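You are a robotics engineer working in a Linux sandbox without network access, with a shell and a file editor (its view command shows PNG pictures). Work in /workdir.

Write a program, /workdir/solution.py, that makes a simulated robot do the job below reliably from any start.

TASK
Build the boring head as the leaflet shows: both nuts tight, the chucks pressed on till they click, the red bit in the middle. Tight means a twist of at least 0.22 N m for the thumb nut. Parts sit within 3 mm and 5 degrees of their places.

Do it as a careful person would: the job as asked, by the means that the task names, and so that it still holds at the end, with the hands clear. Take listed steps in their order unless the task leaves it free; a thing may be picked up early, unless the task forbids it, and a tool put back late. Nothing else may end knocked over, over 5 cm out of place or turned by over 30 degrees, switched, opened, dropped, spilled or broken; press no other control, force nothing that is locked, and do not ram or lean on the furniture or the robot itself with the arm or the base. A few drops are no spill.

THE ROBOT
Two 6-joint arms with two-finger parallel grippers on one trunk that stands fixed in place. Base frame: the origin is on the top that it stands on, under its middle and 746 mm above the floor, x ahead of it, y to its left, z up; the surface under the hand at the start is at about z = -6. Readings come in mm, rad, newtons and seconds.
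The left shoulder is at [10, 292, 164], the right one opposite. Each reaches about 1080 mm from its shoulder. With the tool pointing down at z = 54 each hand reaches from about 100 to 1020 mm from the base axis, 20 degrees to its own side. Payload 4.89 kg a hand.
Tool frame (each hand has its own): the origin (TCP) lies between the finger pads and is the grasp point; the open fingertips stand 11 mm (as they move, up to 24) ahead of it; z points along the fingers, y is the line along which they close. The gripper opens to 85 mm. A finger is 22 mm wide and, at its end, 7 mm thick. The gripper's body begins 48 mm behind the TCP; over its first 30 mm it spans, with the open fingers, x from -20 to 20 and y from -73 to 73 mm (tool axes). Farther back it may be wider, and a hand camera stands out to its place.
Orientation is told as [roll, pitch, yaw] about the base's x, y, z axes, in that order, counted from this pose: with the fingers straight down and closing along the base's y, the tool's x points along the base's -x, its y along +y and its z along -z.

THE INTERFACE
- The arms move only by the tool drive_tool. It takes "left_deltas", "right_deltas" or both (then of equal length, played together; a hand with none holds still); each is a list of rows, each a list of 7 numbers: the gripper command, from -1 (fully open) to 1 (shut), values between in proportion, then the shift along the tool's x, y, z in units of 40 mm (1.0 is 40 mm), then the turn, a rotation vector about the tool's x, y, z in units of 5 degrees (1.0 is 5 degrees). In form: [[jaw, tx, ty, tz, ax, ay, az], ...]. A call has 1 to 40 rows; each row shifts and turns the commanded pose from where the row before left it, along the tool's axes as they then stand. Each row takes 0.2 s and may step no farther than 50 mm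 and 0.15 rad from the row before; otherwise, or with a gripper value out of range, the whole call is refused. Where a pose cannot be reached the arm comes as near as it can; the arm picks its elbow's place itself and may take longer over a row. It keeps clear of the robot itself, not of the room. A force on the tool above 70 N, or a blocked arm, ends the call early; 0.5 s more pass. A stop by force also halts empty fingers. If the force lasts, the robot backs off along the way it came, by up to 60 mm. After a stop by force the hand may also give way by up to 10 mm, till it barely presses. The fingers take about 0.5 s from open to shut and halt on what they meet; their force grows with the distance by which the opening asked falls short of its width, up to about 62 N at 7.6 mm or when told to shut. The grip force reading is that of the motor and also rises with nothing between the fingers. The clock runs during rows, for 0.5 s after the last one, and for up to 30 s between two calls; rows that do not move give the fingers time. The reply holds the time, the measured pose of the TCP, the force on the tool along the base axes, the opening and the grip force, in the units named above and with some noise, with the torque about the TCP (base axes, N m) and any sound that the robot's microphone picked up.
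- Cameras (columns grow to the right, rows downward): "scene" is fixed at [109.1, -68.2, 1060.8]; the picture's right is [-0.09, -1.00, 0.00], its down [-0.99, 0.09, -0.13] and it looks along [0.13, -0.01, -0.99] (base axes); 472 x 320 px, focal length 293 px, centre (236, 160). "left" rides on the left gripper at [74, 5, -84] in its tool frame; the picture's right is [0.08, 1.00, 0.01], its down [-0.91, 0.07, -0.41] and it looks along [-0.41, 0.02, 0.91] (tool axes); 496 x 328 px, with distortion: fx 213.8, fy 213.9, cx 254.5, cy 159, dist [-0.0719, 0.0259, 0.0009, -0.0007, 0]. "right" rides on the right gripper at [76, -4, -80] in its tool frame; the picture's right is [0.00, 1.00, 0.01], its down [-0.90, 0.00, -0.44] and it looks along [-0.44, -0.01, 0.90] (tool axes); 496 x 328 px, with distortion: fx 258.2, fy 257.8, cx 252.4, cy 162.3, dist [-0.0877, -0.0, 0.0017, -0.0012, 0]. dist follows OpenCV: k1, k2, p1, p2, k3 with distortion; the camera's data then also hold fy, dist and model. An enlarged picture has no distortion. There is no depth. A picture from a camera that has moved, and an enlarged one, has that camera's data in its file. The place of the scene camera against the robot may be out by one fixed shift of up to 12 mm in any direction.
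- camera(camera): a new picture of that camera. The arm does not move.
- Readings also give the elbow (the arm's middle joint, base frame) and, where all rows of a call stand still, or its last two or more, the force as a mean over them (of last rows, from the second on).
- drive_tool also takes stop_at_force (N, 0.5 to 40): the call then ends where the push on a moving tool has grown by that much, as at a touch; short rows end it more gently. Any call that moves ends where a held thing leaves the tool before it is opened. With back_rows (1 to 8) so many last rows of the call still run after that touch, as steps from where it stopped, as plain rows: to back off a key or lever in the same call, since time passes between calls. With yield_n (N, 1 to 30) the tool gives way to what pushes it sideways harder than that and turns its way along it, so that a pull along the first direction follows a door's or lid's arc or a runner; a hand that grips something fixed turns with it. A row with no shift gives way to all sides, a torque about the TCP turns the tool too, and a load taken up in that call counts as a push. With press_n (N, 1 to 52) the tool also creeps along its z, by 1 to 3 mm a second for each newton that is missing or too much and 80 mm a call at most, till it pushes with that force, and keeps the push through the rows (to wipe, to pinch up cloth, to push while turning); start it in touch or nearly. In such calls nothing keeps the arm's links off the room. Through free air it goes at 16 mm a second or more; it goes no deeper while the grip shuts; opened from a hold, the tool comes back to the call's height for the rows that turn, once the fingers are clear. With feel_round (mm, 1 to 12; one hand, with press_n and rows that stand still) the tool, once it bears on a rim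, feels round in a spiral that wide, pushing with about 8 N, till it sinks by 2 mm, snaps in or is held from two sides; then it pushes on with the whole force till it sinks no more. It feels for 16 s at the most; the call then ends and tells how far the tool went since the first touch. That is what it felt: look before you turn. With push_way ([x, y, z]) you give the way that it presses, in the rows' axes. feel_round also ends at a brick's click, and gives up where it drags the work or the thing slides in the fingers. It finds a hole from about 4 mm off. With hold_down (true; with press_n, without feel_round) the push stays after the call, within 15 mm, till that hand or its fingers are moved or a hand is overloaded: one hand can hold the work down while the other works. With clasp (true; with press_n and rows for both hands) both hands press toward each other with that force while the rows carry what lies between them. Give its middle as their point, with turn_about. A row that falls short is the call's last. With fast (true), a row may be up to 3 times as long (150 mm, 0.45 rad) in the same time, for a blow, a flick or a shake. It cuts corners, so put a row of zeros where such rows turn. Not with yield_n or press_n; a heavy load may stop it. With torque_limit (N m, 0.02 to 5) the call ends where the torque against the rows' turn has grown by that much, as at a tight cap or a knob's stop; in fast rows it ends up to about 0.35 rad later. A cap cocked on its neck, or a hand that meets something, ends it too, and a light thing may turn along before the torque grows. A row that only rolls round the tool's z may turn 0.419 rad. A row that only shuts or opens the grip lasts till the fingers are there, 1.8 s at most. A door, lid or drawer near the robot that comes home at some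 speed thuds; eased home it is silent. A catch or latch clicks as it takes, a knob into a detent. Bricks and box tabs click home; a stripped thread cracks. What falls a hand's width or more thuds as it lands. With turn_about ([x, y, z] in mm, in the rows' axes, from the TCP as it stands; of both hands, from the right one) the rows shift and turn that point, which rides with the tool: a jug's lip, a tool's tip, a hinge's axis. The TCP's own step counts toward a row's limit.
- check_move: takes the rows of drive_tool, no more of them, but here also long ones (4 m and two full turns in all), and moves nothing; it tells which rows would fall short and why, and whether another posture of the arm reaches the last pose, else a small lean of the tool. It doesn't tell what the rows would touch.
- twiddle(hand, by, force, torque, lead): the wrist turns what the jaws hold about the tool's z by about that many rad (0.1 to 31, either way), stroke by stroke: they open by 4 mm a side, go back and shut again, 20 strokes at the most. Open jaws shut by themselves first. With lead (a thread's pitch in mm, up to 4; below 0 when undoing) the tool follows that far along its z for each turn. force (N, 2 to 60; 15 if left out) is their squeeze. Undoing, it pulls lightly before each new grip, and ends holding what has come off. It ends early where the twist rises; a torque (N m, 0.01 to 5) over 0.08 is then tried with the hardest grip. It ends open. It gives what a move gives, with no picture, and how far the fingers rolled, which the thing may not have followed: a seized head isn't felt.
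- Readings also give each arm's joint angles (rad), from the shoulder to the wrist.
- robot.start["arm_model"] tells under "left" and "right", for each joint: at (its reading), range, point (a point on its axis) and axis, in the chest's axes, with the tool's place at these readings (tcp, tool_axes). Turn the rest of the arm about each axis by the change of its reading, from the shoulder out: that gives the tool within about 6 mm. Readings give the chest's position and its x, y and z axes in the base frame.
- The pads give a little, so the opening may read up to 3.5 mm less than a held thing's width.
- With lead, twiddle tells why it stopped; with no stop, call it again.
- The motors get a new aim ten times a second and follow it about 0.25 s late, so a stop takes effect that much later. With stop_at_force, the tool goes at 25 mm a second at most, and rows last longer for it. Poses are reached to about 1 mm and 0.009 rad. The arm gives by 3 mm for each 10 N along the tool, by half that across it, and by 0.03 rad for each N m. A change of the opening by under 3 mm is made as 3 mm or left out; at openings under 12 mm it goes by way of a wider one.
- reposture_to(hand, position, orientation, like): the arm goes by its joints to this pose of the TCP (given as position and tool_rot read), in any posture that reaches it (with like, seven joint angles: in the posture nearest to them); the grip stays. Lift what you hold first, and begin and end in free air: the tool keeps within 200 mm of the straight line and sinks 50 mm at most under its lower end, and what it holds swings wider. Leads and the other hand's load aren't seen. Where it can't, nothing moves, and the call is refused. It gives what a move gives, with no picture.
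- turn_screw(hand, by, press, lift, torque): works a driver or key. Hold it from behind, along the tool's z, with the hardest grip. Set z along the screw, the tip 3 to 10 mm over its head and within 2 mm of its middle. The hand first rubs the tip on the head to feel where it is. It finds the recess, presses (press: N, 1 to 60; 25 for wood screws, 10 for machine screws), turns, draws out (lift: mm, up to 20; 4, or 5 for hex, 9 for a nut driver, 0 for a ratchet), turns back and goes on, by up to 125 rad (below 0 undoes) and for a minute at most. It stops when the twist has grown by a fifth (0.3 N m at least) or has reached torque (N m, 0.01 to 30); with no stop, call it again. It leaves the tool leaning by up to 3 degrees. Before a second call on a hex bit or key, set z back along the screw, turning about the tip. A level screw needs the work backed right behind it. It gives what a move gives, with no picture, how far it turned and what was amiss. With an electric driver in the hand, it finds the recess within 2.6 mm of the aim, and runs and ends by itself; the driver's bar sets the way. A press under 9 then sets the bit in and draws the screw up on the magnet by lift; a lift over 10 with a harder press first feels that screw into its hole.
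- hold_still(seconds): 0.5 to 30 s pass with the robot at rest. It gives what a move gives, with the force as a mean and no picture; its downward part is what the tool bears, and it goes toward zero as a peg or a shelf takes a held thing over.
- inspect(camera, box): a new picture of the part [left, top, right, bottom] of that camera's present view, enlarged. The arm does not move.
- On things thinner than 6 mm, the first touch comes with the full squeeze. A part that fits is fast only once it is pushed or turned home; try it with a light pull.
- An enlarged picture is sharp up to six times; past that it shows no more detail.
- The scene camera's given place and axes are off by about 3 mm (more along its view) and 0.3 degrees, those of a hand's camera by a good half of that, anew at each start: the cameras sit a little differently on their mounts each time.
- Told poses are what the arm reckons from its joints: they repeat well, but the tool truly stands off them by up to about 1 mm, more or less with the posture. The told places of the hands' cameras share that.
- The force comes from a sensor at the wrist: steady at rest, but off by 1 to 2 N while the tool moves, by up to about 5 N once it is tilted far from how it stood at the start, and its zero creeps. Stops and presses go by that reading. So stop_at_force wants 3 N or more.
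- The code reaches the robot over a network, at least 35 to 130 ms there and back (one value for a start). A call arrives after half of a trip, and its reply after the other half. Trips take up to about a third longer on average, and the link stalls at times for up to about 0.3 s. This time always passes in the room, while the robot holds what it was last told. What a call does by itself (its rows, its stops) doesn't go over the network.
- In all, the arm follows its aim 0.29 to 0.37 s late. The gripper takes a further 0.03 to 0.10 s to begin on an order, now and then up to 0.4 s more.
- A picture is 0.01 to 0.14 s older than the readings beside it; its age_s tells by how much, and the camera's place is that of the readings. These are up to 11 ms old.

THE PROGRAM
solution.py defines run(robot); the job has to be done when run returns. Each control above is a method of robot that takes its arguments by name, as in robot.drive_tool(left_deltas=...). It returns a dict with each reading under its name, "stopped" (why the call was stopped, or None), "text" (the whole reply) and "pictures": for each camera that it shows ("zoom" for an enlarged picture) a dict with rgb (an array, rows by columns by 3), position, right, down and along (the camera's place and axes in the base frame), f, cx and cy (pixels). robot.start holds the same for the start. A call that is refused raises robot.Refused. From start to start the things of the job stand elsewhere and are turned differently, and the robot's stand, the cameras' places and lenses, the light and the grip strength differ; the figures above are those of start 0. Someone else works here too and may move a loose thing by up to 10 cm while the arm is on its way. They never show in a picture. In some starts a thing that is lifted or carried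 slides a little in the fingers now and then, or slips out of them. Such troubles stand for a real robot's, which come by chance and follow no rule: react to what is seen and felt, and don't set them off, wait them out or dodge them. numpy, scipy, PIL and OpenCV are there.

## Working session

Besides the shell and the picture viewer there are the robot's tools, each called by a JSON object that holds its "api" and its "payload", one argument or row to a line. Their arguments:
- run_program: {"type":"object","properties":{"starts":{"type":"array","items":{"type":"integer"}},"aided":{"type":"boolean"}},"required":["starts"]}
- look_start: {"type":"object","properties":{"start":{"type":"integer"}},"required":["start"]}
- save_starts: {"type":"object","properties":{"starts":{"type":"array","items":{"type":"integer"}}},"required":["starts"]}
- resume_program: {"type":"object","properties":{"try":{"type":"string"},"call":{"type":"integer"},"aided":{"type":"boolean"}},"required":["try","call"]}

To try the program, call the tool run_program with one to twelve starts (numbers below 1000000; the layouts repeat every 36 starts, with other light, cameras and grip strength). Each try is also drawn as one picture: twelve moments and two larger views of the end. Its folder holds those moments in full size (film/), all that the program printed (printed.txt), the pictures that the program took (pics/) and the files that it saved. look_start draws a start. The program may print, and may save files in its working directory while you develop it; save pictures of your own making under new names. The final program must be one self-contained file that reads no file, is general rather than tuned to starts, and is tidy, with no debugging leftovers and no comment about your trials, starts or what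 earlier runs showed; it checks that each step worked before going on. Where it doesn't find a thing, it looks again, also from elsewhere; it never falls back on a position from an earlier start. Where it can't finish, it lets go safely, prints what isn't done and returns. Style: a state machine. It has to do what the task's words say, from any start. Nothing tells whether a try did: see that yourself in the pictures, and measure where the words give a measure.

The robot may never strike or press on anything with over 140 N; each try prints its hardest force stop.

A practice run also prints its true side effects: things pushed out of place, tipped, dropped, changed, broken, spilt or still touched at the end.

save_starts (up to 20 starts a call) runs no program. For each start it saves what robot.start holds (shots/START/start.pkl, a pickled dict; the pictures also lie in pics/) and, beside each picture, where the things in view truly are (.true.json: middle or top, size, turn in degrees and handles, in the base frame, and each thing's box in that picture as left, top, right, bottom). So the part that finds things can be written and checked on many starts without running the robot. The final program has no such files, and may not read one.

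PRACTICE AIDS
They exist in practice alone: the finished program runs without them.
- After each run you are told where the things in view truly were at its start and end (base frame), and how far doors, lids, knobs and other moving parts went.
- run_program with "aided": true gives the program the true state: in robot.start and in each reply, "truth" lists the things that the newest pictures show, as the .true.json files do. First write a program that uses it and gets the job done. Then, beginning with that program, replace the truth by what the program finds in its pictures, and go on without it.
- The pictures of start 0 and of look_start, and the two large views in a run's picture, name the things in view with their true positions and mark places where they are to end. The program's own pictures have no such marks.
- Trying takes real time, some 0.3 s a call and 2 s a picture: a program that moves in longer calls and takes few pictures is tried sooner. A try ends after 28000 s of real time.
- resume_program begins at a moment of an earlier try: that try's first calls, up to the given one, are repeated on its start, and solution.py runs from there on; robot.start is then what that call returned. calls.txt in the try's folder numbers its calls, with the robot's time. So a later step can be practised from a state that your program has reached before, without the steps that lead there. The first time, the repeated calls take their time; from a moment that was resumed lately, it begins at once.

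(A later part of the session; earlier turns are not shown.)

```bash
cd /workdir && cat src/40_arm.py src/50_planning.py | head -c 29000
```

```text
# ---------------------------------------------------------------- the arms

ROW_SHIFT, GENTLE_SHIFT, ROW_TWIST, ROWS_PER_CALL = 40.0, 25.0, 0.14, 40


class Setback(Exception):
    """A move or a step did not go as planned."""


class Load(NamedTuple):
    """A held part, its pose in the tool's frame and its width between the pads."""
    part: Thing
    hold: Pose
    width: float

    def tool_for(self, pose):
        return pose * self.hold.inv()


class Arm(Linkage):
    """An arm with its hand and camera.

    mount corrects the camera's told place (shift and turn in the tool's axes), and offset
    brings the arm's told positions into line with the other arm's at the housing.
    """

    def __init__(self, robot, name, side):
        super().__init__(side)
        self.robot, self.name, self.load, self.other = robot, name, None, None
        self.mount, self.offset, self.calibrated, self.clicked = np.zeros(6), np.zeros(3), False, False
        self.note(robot.start)
        self.asked = min(self.opening, WIDE_OPEN)
        self.optics = robot.camera(camera=name)["pictures"][name]
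        self.lens = self.pose.inv() * camera_pose(self.optics)

    def note(self, reply):
        self.pose = Pose(reply[f"{self.name}_position"] + self.offset, tool_axes(*reply[f"{self.name}_tool_rot"][::-1]))
        self.q = np.delete(reply[f"{self.name}_joint angles"], 2)
        self.opening = reply[f"{self.name}_opening"]
        self.stopped = reply["stopped"] or ""
        self.clicked |= "heard: snap" in reply["text"]
        if self.load:
            part = self.load.part
            part.pose = self.pose * self.load.hold
            if self.opening < self.load.width - 4.5:
                self.load = None
                raise Setback(f"the {part.kind.name} has slipped from the fingers")

    def rows(self, poses):
        steps = [a.inv() * b for a, b in zip([self.pose] + poses, poses)]
        return [np.r_[1 - 2 * self.asked / WIDE_OPEN, s.p / 40, rotvec(s.R) / (5 * DEG)].tolist() for s in steps]

    def can_follow(self, poses):
        poses = poses[::-(len(poses) // ROWS_PER_CALL + 1)][::-1]
        return "every row is in reach" in self.robot.check_move(**{f"{self.name}_deltas": self.rows(poses)})["text"]

    def drive(self, poses, **options):
        rows = self.rows(poses)
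        for first in range(0, len(rows), ROWS_PER_CALL):
            self.note(self.robot.drive_tool(**{f"{self.name}_deltas": rows[first:first + ROWS_PER_CALL]}, **options))
            if self.stopped:
                break

    def follow(self, poses, opening=None):
        """Goes through free air and comes to rest at the last pose."""
        self.asked = self.asked if opening is None else opening
        self.drive(poses + poses[-1:])
        if self.stopped or norm(self.pose.p - poses[-1].p) > 25:
            raise Setback(f"the {self.name} hand did not get where it was sent ({self.stopped or 'out of reach'})")

    def move(self, goal):
        self.follow(self.pose.steps_to(goal, GENTLE_SHIFT, ROW_TWIST))

    def rise(self, height):
        self.move(self.pose.shifted(height * Z))

    def feel(self, goal, force=4.0, step=2.0):
        """Goes slowly toward the goal; tells whether it touched something on the way."""
        self.drive(self.pose.steps_to(goal, step, ROW_TWIST), stop_at_force=force)
        return bool(self.stopped)

    def press(self, force, poses=None, feel_round=0):
        """Pushes straight down; the hand gives way to the sides, or else feels around for a hole."""
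        options = {"feel_round": feel_round} if feel_round else {"yield_n": 2}
        self.drive(poses or 12 * [self.pose], press_n=force, push_way=(-Z @ self.pose.R).tolist(), **options)

    def grip(self, opening):
        self.asked, self.load = opening, None
        self.drive([self.pose])

    def twiddle(self, by, lead, **options):
        self.note(self.robot.twiddle(hand=self.name, by=by, lead=lead, **options))
        self.asked = self.opening

    @lru_cache(None)
    def hand(self, opening):
        """The solids of the hand in the tool's frame."""
        x, y, z = self.lens.p
        return tuple(finger_solids(opening) + [tube(84, -285, -78), box(34, 50, -115, -68, -39),
                                               box(38, 36, z - 30, z + 6, x + 4, y), box(x, 30, z - 40, z - 5, x / 2)])

    @lru_cache(None)
    def hand_points(self, opening):
        """Points on the hand, and for each a 0 if it lies on the fingers' ends, else a 1."""
        ends = np.vstack([s.surface(4) for s in self.hand(opening)[:4]])
        rest = np.vstack([s.surface(11) for s in self.hand(opening)[4:]])
        return np.vstack([ends, rest]), np.r_[np.zeros(len(ends)), np.ones(len(rest))]

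    def bodies(self, pose=None, margin=0):
        """The links and the hand, as they stand or as they would with the tool at a pose."""
        links = self.links(self.joints(pose) if pose else self.q)
        hand = Body(pose or self.pose, self.hand(round(self.opening)))
        return [link_body(start, end, radius + margin) for start, end, radius in links] + [hand]

    def picture(self, frame):
        reply = self.robot.inspect(camera=self.name, box=[int(round(edge)) for edge in frame])
        fingers = Body(self.pose, finger_solids(self.load.width if self.load else self.opening))
        return View(reply["pictures"]["zoom"], self, [fingers] + TRUNK + FOOT_PLATES + self.bodies()[:2] + self.other.bodies())

    def look(self, point, radius):
        """An enlarged picture of what lies within the radius of a point."""
        optics, local = self.optics, (self.pose * self.lens).into(point)
        size = np.array(optics["rgb"].shape[1::-1])
        ray = local[:2] / local[2]
        middle = [optics["cx"], optics["cy"]] + optics["f"] * ray * (1 + optics["dist"][0] * ray @ ray)
        half = size * np.clip(radius * optics["f"] * np.hypot(1, norm(ray)) / local[2] / size[1], 1 / 12, 1 / 2)
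        middle = np.clip(middle, half, size - half)
        return self.picture([*(middle - half), *(middle + half)])

    def look_around(self):
        """Four enlarged pictures that cover what the camera sees ahead of the fingers."""
        size = np.tile(self.optics["rgb"].shape[1::-1], 2)
        return [self.picture(size * [x, y, x + 0.45, y + 0.42]) for x in (0.08, 0.47) for y in (0.0, 0.32)]


# ---------------------------------------------------------------- planning

CRUISE_GAP, ARM_GAP, CRUISE_FLOOR, HOVER = 12.0, 12.0, 72.0, 55.0
DETOURS = ((360, 140), (450, -200))
SKEWS = np.array([0, 12, -12, 24, -24]) * DEG
# Ways to look at a point: the tool's pitch and the line of sight's slant to the fingers in degrees, and a cost.
VANTAGES = ((18, 14, 0), (0, 22, 1), (-22, 22, 2), (22, 5, 3), (45, 22, 3), (40, 8, 4))
LOW_VANTAGES = ((-40, 22, 0), (-28, 34, 1), (-30, 24, 3))
PARK_BEARINGS = np.array([-18, -7, 5, 17, 40, 65, 95, 125]) * DEG


class Plan(NamedTuple):
    """A grasp: where the tool goes, from where and how wide it comes, and whether its load can go to the seat."""
    cost: float
    tool: Pose
    hover: Pose
    grip: Grip
    opening: float
    load: Load
    direct: bool = False


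class Space:
    """The room in which an arm can move, with one part left out and the other hand at some pose.

    All of the hand but the fingers' ends counts as thicker by the margin.
    """

    def __init__(self, arm, scene, without=None, other_at=None, margin=4.0):
        self.arm, self.scene, self.other_at, self.margin = arm, scene, other_at, margin
        self.other_arm = arm.other.bodies(other_at, ARM_GAP)
        self.bodies = scene.besides(without) + scene.fixtures + TRUNK + self.other_arm
        self.middles, self.radii = np.array([b.middle for b in self.bodies]), np.array([b.radius for b in self.bodies])

    def gaps(self, tool, opening, load=None, leeway=0.0):
        """The free room at points all over the hand, the outer links and the load."""
        q = self.arm.joints(tool, leeway)
        if q is None:
            return np.array([-99.0])
        points, bulky = self.arm.hand_points(round(opening))
        needs = self.margin * bulky
        if load:
            carried = load.part.at(load.hold).surface(8)
            points, needs = np.vstack([points, carried]), np.r_[needs, np.zeros(len(carried))]
        links = self.arm.links(q)
        points = tool.out(points)
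        gaps = np.min([link_body(*link).distance(points) for link in links[:2]], axis=0)
        for start, end, radius in links[2:]:
            inset = 0.6 * radius * unit(end - start)
            points = np.vstack([points, np.linspace(start + inset, end - inset, 9)])
            needs, gaps = np.r_[needs, 9 * [radius]], np.r_[gaps, 9 * [999]]
        gaps = np.minimum(gaps, points[:, 2] - self.scene.table)
        apart = np.sqrt((points ** 2).sum(1) - 2 * self.middles @ points.T + (self.middles ** 2).sum(1)[:, None] + 1e-6)
        for k in np.flatnonzero((apart - needs).min(1) < self.radii + 20):
            gaps = np.minimum(gaps, self.bodies[k].distance(points, needs + 20))
        return gaps - needs

    def crowding(self, tool, opening, least):
        """A cost for how near things come to the hand; infinite where they come nearer than the least."""
        gaps = self.gaps(tool, opening)
        return np.sqrt(np.sum(ramp(gaps, 7, 0) ** 2)) / 2 if gaps.min() > least else np.inf

    def nearness(self, tool, opening):
        """A cost for coming within the berth that the robot keeps around its shoulders."""
        points = tool.out(self.arm.hand_points(round(opening))[0])
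        shoulders = TRUNK[2:] + self.arm.bodies(tool)[:1] + self.other_arm[:1]
        return 40 * ramp(min(body.distance(points, 40).min() for body in shoulders), 34, 18)

    def room(self, tool, opening):
        """The least free room around the arm and its load."""
        return self.gaps(tool, opening, self.arm.load, 0.15).min()

    def effort(self, tool, q=None):
        """A cost for the joints' way to a pose."""
        goal = self.arm.joints(tool)
        return np.inf if goal is None else 0.4 * np.abs(goal - (self.arm.q if q is None else q)).max()

    def swings(self, stops, height):
        """Poses from stop to stop at one height, with all joints turning evenly."""
        joints = [self.arm.joints(Pose([*stop.p[:2], height], stop.R), 0.15) for stop in stops]
        if any(q is None for q in joints):
            return []
        poses = [self.arm.tool_at(q) for a, b in zip(joints, joints[1:]) for q in np.linspace(a, b, int(np.abs(b - a).max() / 0.125) + 2)]
        return [Pose([*pose.p[:2], height], pose.R) for pose in poses]

    def route(self, goal, opening):
        """A clear way to the goal, as low as may be: up, across and down. None if there is none."""
        def least(pose):
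            return min(CRUISE_GAP, *(gap + 0.1 * norm(pose.p[:2] - xy) - 3 for xy, gap in ends))

        start = self.arm.pose
        vias = [[]] + [[Pose([x, y * self.arm.side, 0], tool_axes(0))] for x, y in DETOURS]
        ends = [(end.p[:2], self.room(end, opening)) for end in (start, goal)]
        low, high = sorted((start.p[2], goal.p[2]))
        heights = [*(high + np.array([0, 35, 70, 120, 190, 280])), *np.arange(low, high, 45)[::-1]]
        for via, height in product(vias, heights):
            across = self.swings([start, *via, goal], height)
            poses = through([start, *across, goal], ROW_SHIFT, ROW_TWIST)
            if across and all(self.room(pose, opening) > least(pose) for pose in poses):
                return poses
        return None

    def reach(self, goal, opening, onward=()):
        """Takes the hand to the goal, if there is a way and the arm can go on to the onward poses."""
        poses = self.route(goal, opening)
        if not poses or not self.arm.can_follow(poses + list(onward)):
            return False
        self.arm.follow(poses, None if self.arm.load else opening)
        return True

    def withdraw(self, height):
        """Lifts the hand by the height: straight up, or else after backing out from under what is in the way."""
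        arm, start = self.arm, self.arm.pose
        least = min(self.room(start, arm.opening), 5) - 3
        asides = np.vstack([0 * Z, circle(70), circle(140), circle(220)])
        for aside, back in product(asides, (0 * Z, HOVER * Z, -HOVER * start.z)):
            shifts = np.cumsum([0 * Z, back, aside, max(height - back[2], 0) * Z], axis=0)
            poses = through([start.shifted(shift) for shift in shifts], GENTLE_SHIFT, ROW_TWIST)
            if all(self.room(pose, arm.opening) > least for pose in poses) and arm.can_follow(poses):
                return arm.follow(poses)

    def parking(self, clear_of=None):
        """A pose off to the side, if asked turned so that the shoulder leaves the room over a point free."""
        def room(pose):
            column = clear_of + np.outer(np.arange(0, 400, 40), Z)
            return min(170, *(body.distance(column, 200).min() for body in arm.bodies(pose)[1:]))

        arm, wall = self.arm, self.scene.fixtures[0]
        poses = [Pose(arm.shoulder + turn(Z, a) @ [335, 0, 240], tool_axes(a)) for a in arm.side * PARK_BEARINGS]
        poses[1:] = takewhile(lambda pose: all(wall.distance(b.surface(40)).min() > 25 for b in arm.bodies(pose)), poses[1:])
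        usual = poses[:4][-1]
        return usual if clear_of is None else max([usual] + poses, key=room)

    def vantage(self, point, distance, yaw, pitch, slant):
        """The tool's pose from which the camera sees the point at a slant from the fingers' direction."""
        axes = tool_axes(yaw, pitch)
        return Pose(point - axes @ (self.arm.lens.p + distance * turn(Y, -slant) @ Z), axes)

    def face(self, point, distance, vantages=VANTAGES, away_from=None):
        """Brings the camera to where it sees the point, if asked from another side than a given eye."""
        options = []
        for yaw, (pitch, slant, cost), farther in product(range(0, 360, 30), vantages, (0, 1, 2)):
            tool = self.vantage(point, distance + 80 * farther, yaw * DEG, pitch * DEG, slant * DEG)
            if away_from is None or angle_between(tool.out(self.arm.lens.p) - point, away_from - point) > 20 * DEG:
                options.append((cost + 1.5 * farther + self.effort(tool), tool))
        tools = (tool for _, tool in sorted(options, key=lambda option: option[0])
                 if self.gaps(tool, WIDE_OPEN).min() > CRUISE_GAP and self.in_sight(point, tool))
        return any(self.reach(tool, WIDE_OPEN) for tool in islice(tools, 20))

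    def in_sight(self, point, tool):
        own = [link_body(*link) for link in self.arm.links(self.arm.joints(tool))[:2]]
        points, eye = point + circle(18, 10), tool.out(self.arm.lens.p)
        return not any(body.hides(points, eye).any() for body in own + TRUNK + self.arm.other.bodies())

    def grasps(self, part, grip, most_lean=50, step=15):
        """The tool's poses for a grip on a part as it lies."""
        spins = np.arange(2) * np.pi if part.kind.large else heading(Z @ part.pose.R) + np.arange(0, 360, step) * DEG
        for spin, lean, aside in product(spins, {grip.lean, -grip.lean}, {grip.aside, -grip.aside}):
            axes = tool_axes(spin, lean * DEG) @ turn(Z, grip.roll * DEG)
            back = [aside, 0, fingertip(grip.width * part.scale) - grip.beyond * part.scale]
            tool = part.pose * Pose(grip.height * part.scale * Z - axes @ back, axes)
            if angle_between(tool.z, -Z) < most_lean * DEG:
                yield tool

    def way_in(self, tool, opening):
        """A pose from which the hand can go straight to the given one: over it, or else behind it. None if there is none."""
        ways = (way for way in (Z, -tool.z) if all(self.gaps(tool.shifted(d * way), opening).min() > 0.3 for d in (8, 20, 35, HOVER)))
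        return next((tool.shifted(HOVER * way) for way in ways), None)

    def seatings(self, load, poses, q=None):
        """Costs and poses of the tool for the load at one of the poses, the best first."""
        tools = [load.tool_for(pose) for pose in poses]
        options = [(self.effort(t, q) + self.crowding(t.shifted(2.5 * Z), load.width + 8, 0), t) for t in tools]
        return sorted((option for option in options if option[0] < np.inf), key=lambda option: option[0])

    def free_spots(self, part):
        """Places with room all around, near a part's way to the housing; new ones if it is laid again and again."""
        near = (part.middle + self.scene.bench.p) / 2
        spots = Chart.GRID[::7, ::7][cv2.erode(self.scene.top.astype(np.uint8), np.ones((41, 41)))[::7, ::7] > 0]
        spots = spots + self.scene.table * Z
        room = np.min([body.distance(spots + 10 * Z, 200) - (70 if body in TRUNK or body.radius > 200 else 0)
                       for body in self.bodies], axis=0)
        costs = norm(spots - near, axis=1) / 8 - np.minimum(room, 65) + 999 * (norm(spots - self.arm.shoulder, axis=1) < 340)
        for spot in part.laid_at[1:][-3:]:
            costs[norm((spots - spot)[:, :2], axis=1) < 80] = np.inf
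        for _ in range(7):
            spot = spots[costs.argmin()]
            costs[norm(spots - spot, axis=1) < 100] = np.inf
            yield spot

    def set_downs(self, load, tool, spots):
        """The ways to lay the load on one of the spots, the handiest rest first: its number and the tool's pose."""
        for (number, tilt), spot in product(enumerate(load.part.kind.rests), spots):
            axes = turn(Y, tilt) @ turn(Z, -heading(Z @ load.hold.R))
            if angle_between(load.tool_for(Pose(R=axes)).z, -Z) > 52 * DEG or not stable(load.part.kind, tilt):
                continue
            poses = [load.part.at(Pose(R=turn(Z, yaw) @ axes)).resting(spot).pose for yaw in np.arange(0, 360, 30) * DEG]
            goals = (goal for _, goal in self.seatings(load, poses, self.arm.joints(tool, 0.15)))
            for goal in islice((goal for goal in goals if self.is_handy(load.part.at(goal * load.hold))), 3):
                yield number, goal

    def is_handy(self, part):
        """Whether there is ample room for the best grip that a part allows as it lies."""
        for grip in GRIPS[part.kind]:
            tools = [tool for tool in self.grasps(part, grip) if abs(tool.R[2, 1]) < 0.1]
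            if tools:
                return any(all(self.gaps(tool.spun(part.middle, angle).shifted(4 * Z), grip.width + 14).min() > 4.3
                               for angle in SKEWS[:3]) for tool in tools)
        return False

    def plans(self, part, seat_poses):
        """Grasps of a part, the best first; where good ones are few, also tight ones and ones askew to it."""
        plans = self.options(part, seat_poses, 15, [0])
        if part.troubles + len(part.laid_at) > 1 or sum(plan.cost < 45 for plan in plans) < 4:
            tight = Space(self.arm, self.scene, None, self.other_at, 0)
            more = tight.options(part, seat_poses, 5, SKEWS if part.pose.tilt > 45 * DEG else [0])
            plans += [plan._replace(cost=plan.cost + 15) for plan in more]
        return sorted(plans, key=lambda plan: plan.cost)

    def options(self, part, seat_poses, step, skews):
        """Grasps with which a part can go to its seat or be laid down; one that is askew turns it as it shuts."""
        plans, around = [], Space(self.arm, self.scene, part, self.other_at)
        spots, outlooks = list(around.free_spots(part)), {}
        for skew, grip in product(skews, GRIPS[part.kind]):
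            if sum(plan.cost < grip.cost + 2 for plan in plans) > 4 or skew and sum(plan.cost < 55 for plan in plans) > 20:
                break
            for plan in sorted(self.approaches(part, grip, step, skew), key=lambda plan: plan.cost)[:16]:
                key = (grip, *np.round(8 * plan.load.hold.z))
                if key not in outlooks:
                    outlooks[key] = around.outlook(plan.load, plan.tool, seat_poses, spots)
                if outlooks[key] < np.inf:
                    plans.append(plan._replace(cost=plan.cost + outlooks[key], direct=outlooks[key] == 0))
        return plans

    def approaches(self, part, grip, step, skew):
        """The grasps of one sort for which there is room."""
        around, width = Space(self.arm, self.scene, part, self.other_at, self.margin), grip.width * part.scale
        turned = part.at(part.pose.spun(part.out(grip.height * Z), skew))
        plays = (26, 18, 11) if skew else (14, 8, 4.5)
        for tool in (t for t in self.grasps(turned, grip, 62, step) if around.gaps(t, width).min() > 0.2):
            cost, opening = min((self.crowding(tool, width + play, 0.3) + 14 / play, width + play) for play in plays)
            hover = cost < np.inf and self.way_in(tool, opening)
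            if hover:
                cost += grip.cost + self.effort(tool) + self.nearness(tool, opening) + 20 * abs(skew)
                cost += 8 * abs(tool.R[2, 1]) + 20 * ramp(angle_between(tool.z, -Z), 48 * DEG, 62 * DEG)
                yield Plan(cost, tool, hover, grip, opening, Load(part, tool.inv() * turned.pose, width))

    def outlook(self, load, tool, seat_poses, spots):
        """The cost of what follows a grasp: none if it leads straight to the seat."""
        most_lean = (32 if stable(load.part.kind, 0) else 50) * DEG
        if angle_between(load.hold.z, -Z) < most_lean and self.seatings(load, seat_poses):
            return 0
        return 10 + 15 * next(self.set_downs(load, tool, spots), [np.inf])[0]
```

```bash
cd /workdir && cat src/60_job.py
```

```text
# ---------------------------------------------------------------- the job

SURVEY_POINTS = ((330, 350), (130, 130), (400, 40))
MOST_SETBACKS, MOST_SEARCHES, MOST_STEPS = 12, 4, 500


class State(Enum):
    SURVEY = auto()
    CALIBRATE = auto()
    CHOOSE = auto()
    SEARCH = auto()
    PEER = auto()
    EXAMINE = auto()
    APPROACH = auto()
    PICK = auto()
    LAY_DOWN = auto()
    INSERT = auto()
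    FASTEN = auto()
    CHECK = auto()
    RECOVER = auto()
    FINISH = auto()
    END = auto()


class Job:
    """The state machine: the method named like a state does its work and returns the next state."""

    def __init__(self, robot):
        self.robot, self.scene = robot, Scene()
        self.arms = left, right = Arm(robot, "left", 1), Arm(robot, "right", -1)
        left.other, right.other, self.arm = right, left, left
        self.part, self.plan, self.views, self.lost_at = None, None, [], None
        self.setbacks, self.steps, self.searches = 0, 0, 0
        self.moved_aside, self.peered_under = [], []

    def run(self):
        state = State.SURVEY
        while state is not State.END:
            self.steps += 1
            if self.steps > MOST_STEPS or self.setbacks > MOST_SETBACKS:
                state = State.FINISH
            try:
                state = getattr(self, state.name.lower())()
            except (Setback, self.robot.Refused) as trouble:
                print(f"{state.name}: {trouble}")
                self.setbacks += 1
                state = State.END if state is State.FINISH else State.RECOVER
        for seat in self.scene.todo:
            print(f"Not done: the {seat.kind.name} at {seat.x * self.scene.scale:+.0f} mm along the housing.")

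    @property
    def seat(self):
        return self.scene.todo[0]

    @property
    def housing(self):
        return self.scene.of(HOUSING)[0]

    def space(self):
        return Space(self.arm, self.scene, self.part if self.arm.load else None)

    def on_seat(self, height):
        return self.housing.out([self.seat.x, 0, height])

    def seat_poses(self):
        """The poses in which the part would be at home; a gear's teeth must meet its neighbour's gaps."""
        if self.part.kind is not self.seat.kind:
            return []
        home, yaw = self.on_seat(self.seat.home), self.housing.pose.yaw
        for gear in self.scene.seated:
            if self.part.kind in GEARED and gear.kind in GEARED and norm(gear.pose.p - home) < 60:
                yaw = 2 * self.housing.pose.yaw - gear.pose.yaw + TOOTH / 2
        return [Pose(home, attitude(yaw + spin)) for spin in np.arange(0, 2 * np.pi, self.part.kind.period or 15 * DEG)]

    def park(self, arm, clear_of=None):
        space = Space(arm, self.scene)
        pose = space.parking(clear_of)
        if norm(pose.p - arm.pose.p) < 10 or space.reach(pose, WIDE_OPEN):
            return True
        space.withdraw(pose.p[2] - arm.pose.p[2])
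        return space.reach(pose, WIDE_OPEN)

    def engage(self, arm, point=None):
        """Makes an arm the working one and parks the other, if it can so that it leaves a point free."""
        self.arm, other = arm, arm.other
        if not (self.park(other, point) or self.park(arm) and self.park(other, point) or self.park(other)):
            raise Setback(f"there is no way to park the {other.name} arm")

    def prospect(self, arm):
        """A cost for fetching the part with an arm."""
        part = self.part
        parked = Space(arm.other, self.scene).parking(part.middle)
        plans = Space(arm, self.scene, other_at=parked).plans(part, self.seat_poses())
        return (plans[0].cost if plans else 99) + norm(part.middle - arm.shoulder) / 100 + 2 * (arm is not self.arm)

    def face(self, point, distance, vantages=VANTAGES):
        """Turns a camera on the point: that of the nearer arm, or else the other's."""
        for arm in sorted(self.arms, key=lambda arm: norm(point - arm.shoulder) - 200 * (arm is self.arm)):
            self.engage(arm, point)
            if self.space().face(point, distance, vantages):
                return True
        return False

    def come_over(self, point, height, opening):
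        """Brings the upright fingers over a point; returns the tool's pose for their tips at the point."""
        arm, space = self.arm, self.space()
        tools = [Pose(point + fingertip(opening) * Z, tool_axes(arm.pose.yaw + yaw)) for yaw in np.arange(0, 360, 15) * DEG]
        tools.sort(key=lambda tool: space.effort(tool) + space.crowding(tool.shifted(12 * Z), opening, 1))
        tool = next((t for t in tools[:6] if space.reach(t.shifted(height * Z), opening or arm.asked, [t])), None)
        if tool is None:
            raise Setback("there is no way to the housing")
        return tool

    def touch(self, point, force=0, shaft=0):
        """Sets the shut fingers on a level face near the point and presses; returns how far over the point it lies.

        Where a shaft of some length stands on the face, the fingers come open and hold it straight.
        """
        arm, opening = self.arm, 24 if shaft else 0
        tool = self.come_over(point, shaft + 24, opening)
        arm.grip(opening)
        if not arm.feel(tool.shifted(-7 * Z), step=3):
            raise Setback("the fingers felt nothing where a face was expected")
        if force:
            arm.grip(0)
            arm.press(force)
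        height = arm.pose.p[2] - tool.p[2]
        arm.grip(opening)
        arm.rise(shaft + HOVER)
        return height

    def study(self, part, vantages=VANTAGES):
        """Close pictures of a part from two sides."""
        views, eye = [], None
        while len(views) < 2 and self.space().face(part.middle, 160 + 0.6 * part.radius, vantages, eye):
            views.append(self.arm.look(part.middle, part.radius + 22))
            eye = views[0].camera.p
        if not views:
            raise Setback(f"there is no place from which to see the {part.kind.name}")
        return views

    def is_on_seat(self, part, height):
        """Whether the part stands upright on the seat's axis, with its foot under the height."""
        x, y, z = part.pose.p - self.on_seat(height)
        return part.kind is self.seat.kind and np.hypot(x, y) < 2.5 and z < 0 and part.pose.tilt < 6 * DEG

    def hover(self):
        """Brings the open hand over the best grasp of the part that it can get to, and returns that plan or None."""
        space = self.space()
        plans = space.plans(self.part, self.seat_poses())[:60]
        return next((plan for plan in plans if space.reach(plan.hover, plan.opening, [plan.tool])), None)

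    def doubt(self, part):
        """Starts a search around a part that is gone or may have been misread."""
        self.scene.doubt(part)
        self.scene.unseen |= self.scene.cells_near(part.middle, 160)
        self.lost_at = part.middle
        return State.SEARCH

    # ------------------------------------------------------------ states

    def survey(self):
        """Looks over the whole table from high up for the large things."""
        for arm in self.arms:
            arm.rise(max(0, 400 - arm.pose.p[2]))
        for arm, (x, y) in product(self.arms[::-1], SURVEY_POINTS):
            self.engage(arm)
            if self.space().face(np.array([x + 40 * self.setbacks, y * arm.side, 0]), 450):
                self.views += arm.look_around()
        self.scene.find_housing(self.views)
        if not self.scene.of(HOUSING):
            raise Setback("the housing is not to be seen")
        self.scene.find_large(self.views)
        self.lost_at = self.housing.middle
        return State.CALIBRATE

    def calibrate(self):
        """Sees the housing from all sides and touches it: that fixes its place and the camera's mount."""
        arm, scene, views = self.arm.other if self.arm.calibrated else self.arm, self.scene, []
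        self.engage(arm)
        for yaw, x, distance in ((-135, 0, 250), (-90, -50, 170), (-30, 0, 180), (30, 0, 250), (90, 50, 170), (135, 0, 180)):
            space, point = self.space(), self.housing.out([x, 0, BLOCK_TOP])
            if space.reach(space.vantage(point, distance, heading(point - arm.shoulder) + yaw * DEG, 0, 20 * DEG), WIDE_OPEN):
                views.append(arm.look(point, 0.48 * distance))
        others = scene.besides(self.housing)
        seen = self.housing.at(self.housing.pose)
        fit(seen, views, slack((4, 4, 4), scale=0 if arm.other.calibrated else 0.02), (6, 4, 3, 2, 1.5), others, arm=arm)
        if len(views) < 3 or seen.score < LIKELY:
            raise Setback("the housing could not be measured")
        self.views += views[::3]
        point = seen.out([20, 0, BLOCK_TOP])
        error = self.touch(point)
        seen.pose = seen.pose.shifted(error * Z)
        arm.mount[2] -= error
        arm.calibrated = True
        if not arm.other.calibrated:
            self.housing.pose, self.housing.scale, self.housing.score = seen.pose, seen.scale, 1.0
            scene.table, scene.scale = seen.pose.p[2], seen.scale
            return State.CALIBRATE
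        arm.offset = self.housing.pose.p - seen.pose.p
        arm.pose = arm.pose.shifted(arm.offset)
        for thing in others:
            thing.pose = Pose([*thing.pose.p[:2], scene.table], thing.pose.R)
            thing.scale = thing.scale if thing.kind is LEAFLET else scene.scale
            fit(thing, self.views, slack((4, 4, 0.3)), (5, 3, 2), scene.besides(thing))
        scene.find_large(self.views)
        scene.find_small(self.views, 10)
        return State.CHOOSE

    def choose(self):
        """Picks the part for the next seat, or a neighbour that stands in the way of it."""
        if not self.scene.todo:
            return State.FINISH
        parts = [t for t in self.scene.loose(self.seat.kind) if t.score > SURE or self.searches]
        if not parts or any(map(self.scene.lacks, [*GRIPS, BOARD])) and self.scene.blind_spot(self.lost_at) is not None:
            return State.SEARCH
        self.part = min(parts, key=lambda t: (t.troubles // 2, t.score <= SURE, norm(t.middle - self.arm.pose.p)))
        if self.part.troubles > 3 and self.part not in self.scene.doubted:
            return self.doubt(self.part)
        if self.part.troubles > 1:
            for other in self.scene.loose(BEARING, SPINDLE, COVER, NUT, CHUCK):
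                if other not in [self.part, *self.moved_aside] and other.distance(self.part.surface(8)).min() < 22:
                    self.moved_aside.append(other)
                    self.part = other
                    break
        return State.EXAMINE

    def search(self):
        """Looks for missing parts: closely at doubtful ones, then where it has not looked, at last under the gears."""
        scene, point = self.scene, self.scene.blind_spot(self.lost_at)
        gears = [t for t in scene.loose(SPINDLE) if t not in self.peered_under and scene.lacks(BEARING)]
        least = LIKELY if point is None and not gears else PROMISING
        leads = [t for t in scene.loose(*GRIPS) if least < t.score <= SURE and t not in scene.doubted]
        if leads:
            self.part = part = max(leads, key=lambda t: t.score)
            part.score = 0.0
            if part.troubles < 2 and self.face(part.middle, 180):
                scene.confirm(part, self.study(part))
            if part.score <= SURE:
                scene.doubt(part)
        elif point is not None:
            scene.unseen &= ~scene.cells_near(point, 60)
            if self.face(point, 340 - 40 * self.searches):
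                views = self.arm.look_around()
                scene.find_large(views)
                scene.find_small(views, 16, scene.cells_near(point, 180 if self.searches else np.inf))
        elif gears:
            self.part = gears[0]
            return State.PEER
        else:
            self.searches += 1
            self.peered_under, scene.doubted, scene.unseen = [], [], scene.top.copy()
        return State.CHOOSE if self.searches < MOST_SEARCHES else State.FINISH

    def peer(self):
        """Looks under a gear from low down, since a missing bearing may sit on the spindle already."""
        self.peered_under.append(self.part)
        if self.face(self.part.middle, 180, LOW_VANTAGES):
            self.scene.find_bearing_on(self.part, self.study(self.part, LOW_VANTAGES))
        return State.CHOOSE

    def examine(self):
        """Chooses the arm for the part and measures it closely; a part that is on its seat already stays there."""
        part, troubles = self.part, self.part.troubles
        prospects = {arm: self.prospect(arm) for arm in self.arms}
        arms = [arm for arm in sorted(self.arms, key=prospects.get) if prospects[arm] < min(prospects.values()) + 50]
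        self.engage(arms[troubles % len(arms)], part.middle)
        self.views, self.arm.clicked = self.study(part), False
        self.scene.confirm(part, self.views)
        if part.score <= (LIKELY if part in self.scene.doubted else SURE):
            return self.doubt(part)
        return State.FASTEN if self.is_on_seat(part, self.seat.caught) and (troubles % 3 or part.kind is NUT) else State.APPROACH

    def approach(self):
        """Goes over the part and measures it once more from there."""
        part, before, plan = self.part, self.part.middle, self.hover()
        if plan:
            self.views.append(self.arm.look(part.middle, part.radius + 12))
            self.scene.confirm(part, self.views)
            if part.score <= LIKELY:
                return self.doubt(part)
            shift = part.middle - before
            plan = self.hover() or norm(shift) < 1.5 and plan._replace(tool=plan.tool.shifted(shift))
        if not plan:
            raise Setback(f"the {self.arm.name} hand has no way to take the {part.kind.name}")
        self.plan = plan
        return State.PICK

    def pick(self):
        """Takes the part, checks its width between the fingers and lifts it."""
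        arm, part, plan = self.arm, self.part, self.plan
        arm.feel(plan.tool.shifted(-plan.grip.feel * Z), force=5, step=4)
        if arm.pose.p[2] > plan.tool.p[2] + 3:
            raise Setback(f"the fingers met something over the {part.kind.name}")
        arm.grip(0)
        if not -4 < arm.opening - plan.load.width < 2.5:
            raise Setback(f"the fingers shut to {arm.opening:.1f} mm, which is not the {part.kind.name}'s width")
        miss = arm.pose.inv() * plan.tool
        arm.load = plan.load._replace(hold=Pose(miss.p * (X + Z), turn(rotvec(miss.R) * Y)) * plan.load.hold)
        self.searches, self.scene.doubted = 0, [t for t in self.scene.doubted if t is not part]
        arm.move(plan.hover)
        self.space().withdraw(self.scene.table + CRUISE_FLOOR - part.surface(8)[:, 2].min())
        return State.INSERT if plan.direct else State.LAY_DOWN

    def lay_down(self):
        """Sets the held part on a free spot, so that it can be taken again in a better way."""
        arm, part, space = self.arm, self.part, self.space()
        spots = list(space.free_spots(part))
        goals = chain((goal for _, goal in space.set_downs(arm.load, arm.pose, spots)),
                      (arm.load.tool_for(part.resting(spot).pose) for spot in spots))
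        goal = next((goal for goal in goals if space.reach(goal.shifted(30 * Z), arm.load.width, [goal])), None)
        if goal is None:
            raise Setback(f"there is no place to lay the {part.kind.name}")
        arm.feel(goal.shifted(-6 * Z), step=3)
        arm.grip(min(WIDE_OPEN, arm.load.width + 16))
        part.laid_at.append(part.middle)
        self.space().withdraw(HOVER + 15)
        return State.CHOOSE

    def insert(self):
        """Lowers the held part onto its seat by touch, and lets go once it is caught there."""
        arm, part, seat, space = self.arm, self.part, self.seat, self.space()
        entry, caught, home = (self.on_seat(height)[2] for height in (seat.entry, seat.caught, seat.home))
        goals = (goal for _, goal in space.seatings(arm.load, self.seat_poses()))
        goal = next((g for g in goals if space.reach(g.shifted((entry - home + 22) * Z), arm.load.width, [g])), None)
        if goal is None:
            return State.LAY_DOWN
        arm.move(goal.shifted((entry - home + 12) * Z))
        arm.feel(goal.shifted(-3 * Z), force=7)
        for search in (0, 3, 5):
            if part.pose.p[2] > caught and search:
                arm.press(8, feel_round=search)
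            if part.pose.p[2] > caught:
                self.wiggle()
                arm.feel(arm.pose.shifted((home - 3 - part.pose.p[2]) * Z), force=10)
        if part.pose.p[2] > caught:
            raise Setback(f"the {part.kind.name} stands {part.pose.p[2] - home:.1f} mm over its seat")
        if part.pose.p[2] > home + 1.2 and part.kind not in (NUT, WASHER):
            arm.press(22)
        arm.grip(arm.load.width + 9)
        arm.rise(part.pose.p[2] + part.height + fingertip(0) + 24 - arm.pose.p[2])
        return State.FASTEN

    def wiggle(self):
        """Turns the held part to and fro about its axis under a light push."""
        angles = np.sin(np.linspace(0, 2 * np.pi, 24)) * (0.5 if self.part.kind.large else 10) * DEG
        self.arm.press(10, [self.arm.pose.spun(self.part.pose.p, angle) for angle in angles])

    def fasten(self):
        """Screws a nut down, or presses a push fit till it has clicked or is felt to be home."""
        part, seat = self.part, self.seat
        if part.kind is NUT:
            self.tighten()
        elif seat.face and not (part.kind is CHUCK and self.arm.clicked):
            face, shaft = self.on_seat(seat.home + seat.face), round(part.height - seat.face * part.scale)
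            if not any(abs(self.touch(face, FIRM_PUSH, shaft)) < limit for limit in (0.8, 1.2, 1.8)):
                raise Setback(f"the {part.kind.name} does not go home")
        return State.CHECK

    def tighten(self):
        """Turns the nut till it has borne the full twist twice running, down on its washer."""
        arm, nut, grip, lead = self.arm, self.part, GRIPS[NUT][0], THREAD_PITCH * self.scene.scale
        rim = self.on_seat(self.housing.into(nut.pose.p)[2] + grip.height + 1)
        arm.feel(self.come_over(rim, 24, grip.width + 12), step=4)
        down, borne = self.on_seat(self.seat.home + grip.height + 4)[2] + fingertip(grip.width), 0
        for _ in range(9):
            arm.twiddle(3 if borne else 31, 0.01 if borne else lead, torque=NUT_TORQUE)
            borne = borne + 1 if "rose to the torque" in arm.stopped else 0
            if borne == 2 and arm.pose.p[2] < down:
                return
            if borne == 2:
                arm.twiddle(-4, -lead)
                borne = 0
        raise Setback("the nut does not come tight")

    def check(self):
        """Looks whether the part is at home: from where the hand is, and in doubt from two more sides."""
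        arm, part, scene = self.arm, self.part, self.scene
        home = part.at(Pose(self.on_seat(self.seat.home), attitude(part.pose.yaw)))
        arm.rise(max(0, home.pose.p[2] + part.height + fingertip(0) + HOVER - arm.pose.p[2]))
        arm.grip(max(arm.asked, 60))
        views = [arm.look(home.middle, part.radius + 12)]
        seen = fit(home.at(home.pose), views, slack((0.5, 0.5, 2)), (4, 2, 1.5), scene.besides(part))
        if seen.score < SURE or norm(seen.middle - home.middle) > 2:
            seen = fit(seen, self.study(home), slack((2, 2, 3)), (4, 3, 2, 1.5), scene.besides(part))
        if seen.score < LIKELY or norm(seen.middle - home.middle) > 2.8:
            raise Setback(f"the {part.kind.name} is not seen in its place")
        part.pose, part.score = Pose(home.pose.p, seen.pose.R), 1.0
        scene.seated.append(part)
        print(f"The {part.kind.name} at {scene.todo.pop(0).x * scene.scale:+.0f} mm is seated.")
        self.setbacks = self.steps = 0
        return State.CHOOSE

    def recover(self):
        """Frees the hand and lifts it; a part that is still held is tried once more and then laid down."""
        arm, part = self.arm, self.part
        if not arm.load:
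            arm.grip(min(WIDE_OPEN, arm.opening + 10))
            if part in self.scene.loose(*GRIPS):
                part.troubles += 1
                self.let_fall(part)
        self.space().withdraw(min(self.scene.table + 230 - arm.pose.p[2], 80))
        if arm.load:
            return State.INSERT if self.setbacks % 2 else State.LAY_DOWN
        if all(arm.calibrated for arm in self.arms):
            return State.CHOOSE
        return State.CALIBRATE if self.scene.of(HOUSING) else State.SURVEY

    def let_fall(self, part):
        """Supposes a part that was last known in the air to have dropped onto its seat or onto what lies below."""
        seat, ground = self.seat, self.scene.ground(part.middle[None])[0]
        if self.is_on_seat(part, seat.entry + 100):
            part.pose = Pose(self.on_seat(max(seat.home, seat.caught - 4)), part.pose.R)
        elif part.surface(8)[:, 2].min() > ground + 10:
            part.pose = part.resting(np.r_[part.middle[:2], ground]).pose

    def finish(self):
        arm = self.arm
        if arm.load:
            arm.feel(arm.pose.shifted((self.scene.table - arm.pose.p[2]) * Z), step=4)
        arm.grip(min(WIDE_OPEN, arm.opening + 10))
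        self.space().withdraw(self.scene.table + 230 - arm.pose.p[2])
        self.park(arm)
        return State.END


def run(robot):
    Job(robot).run()
```

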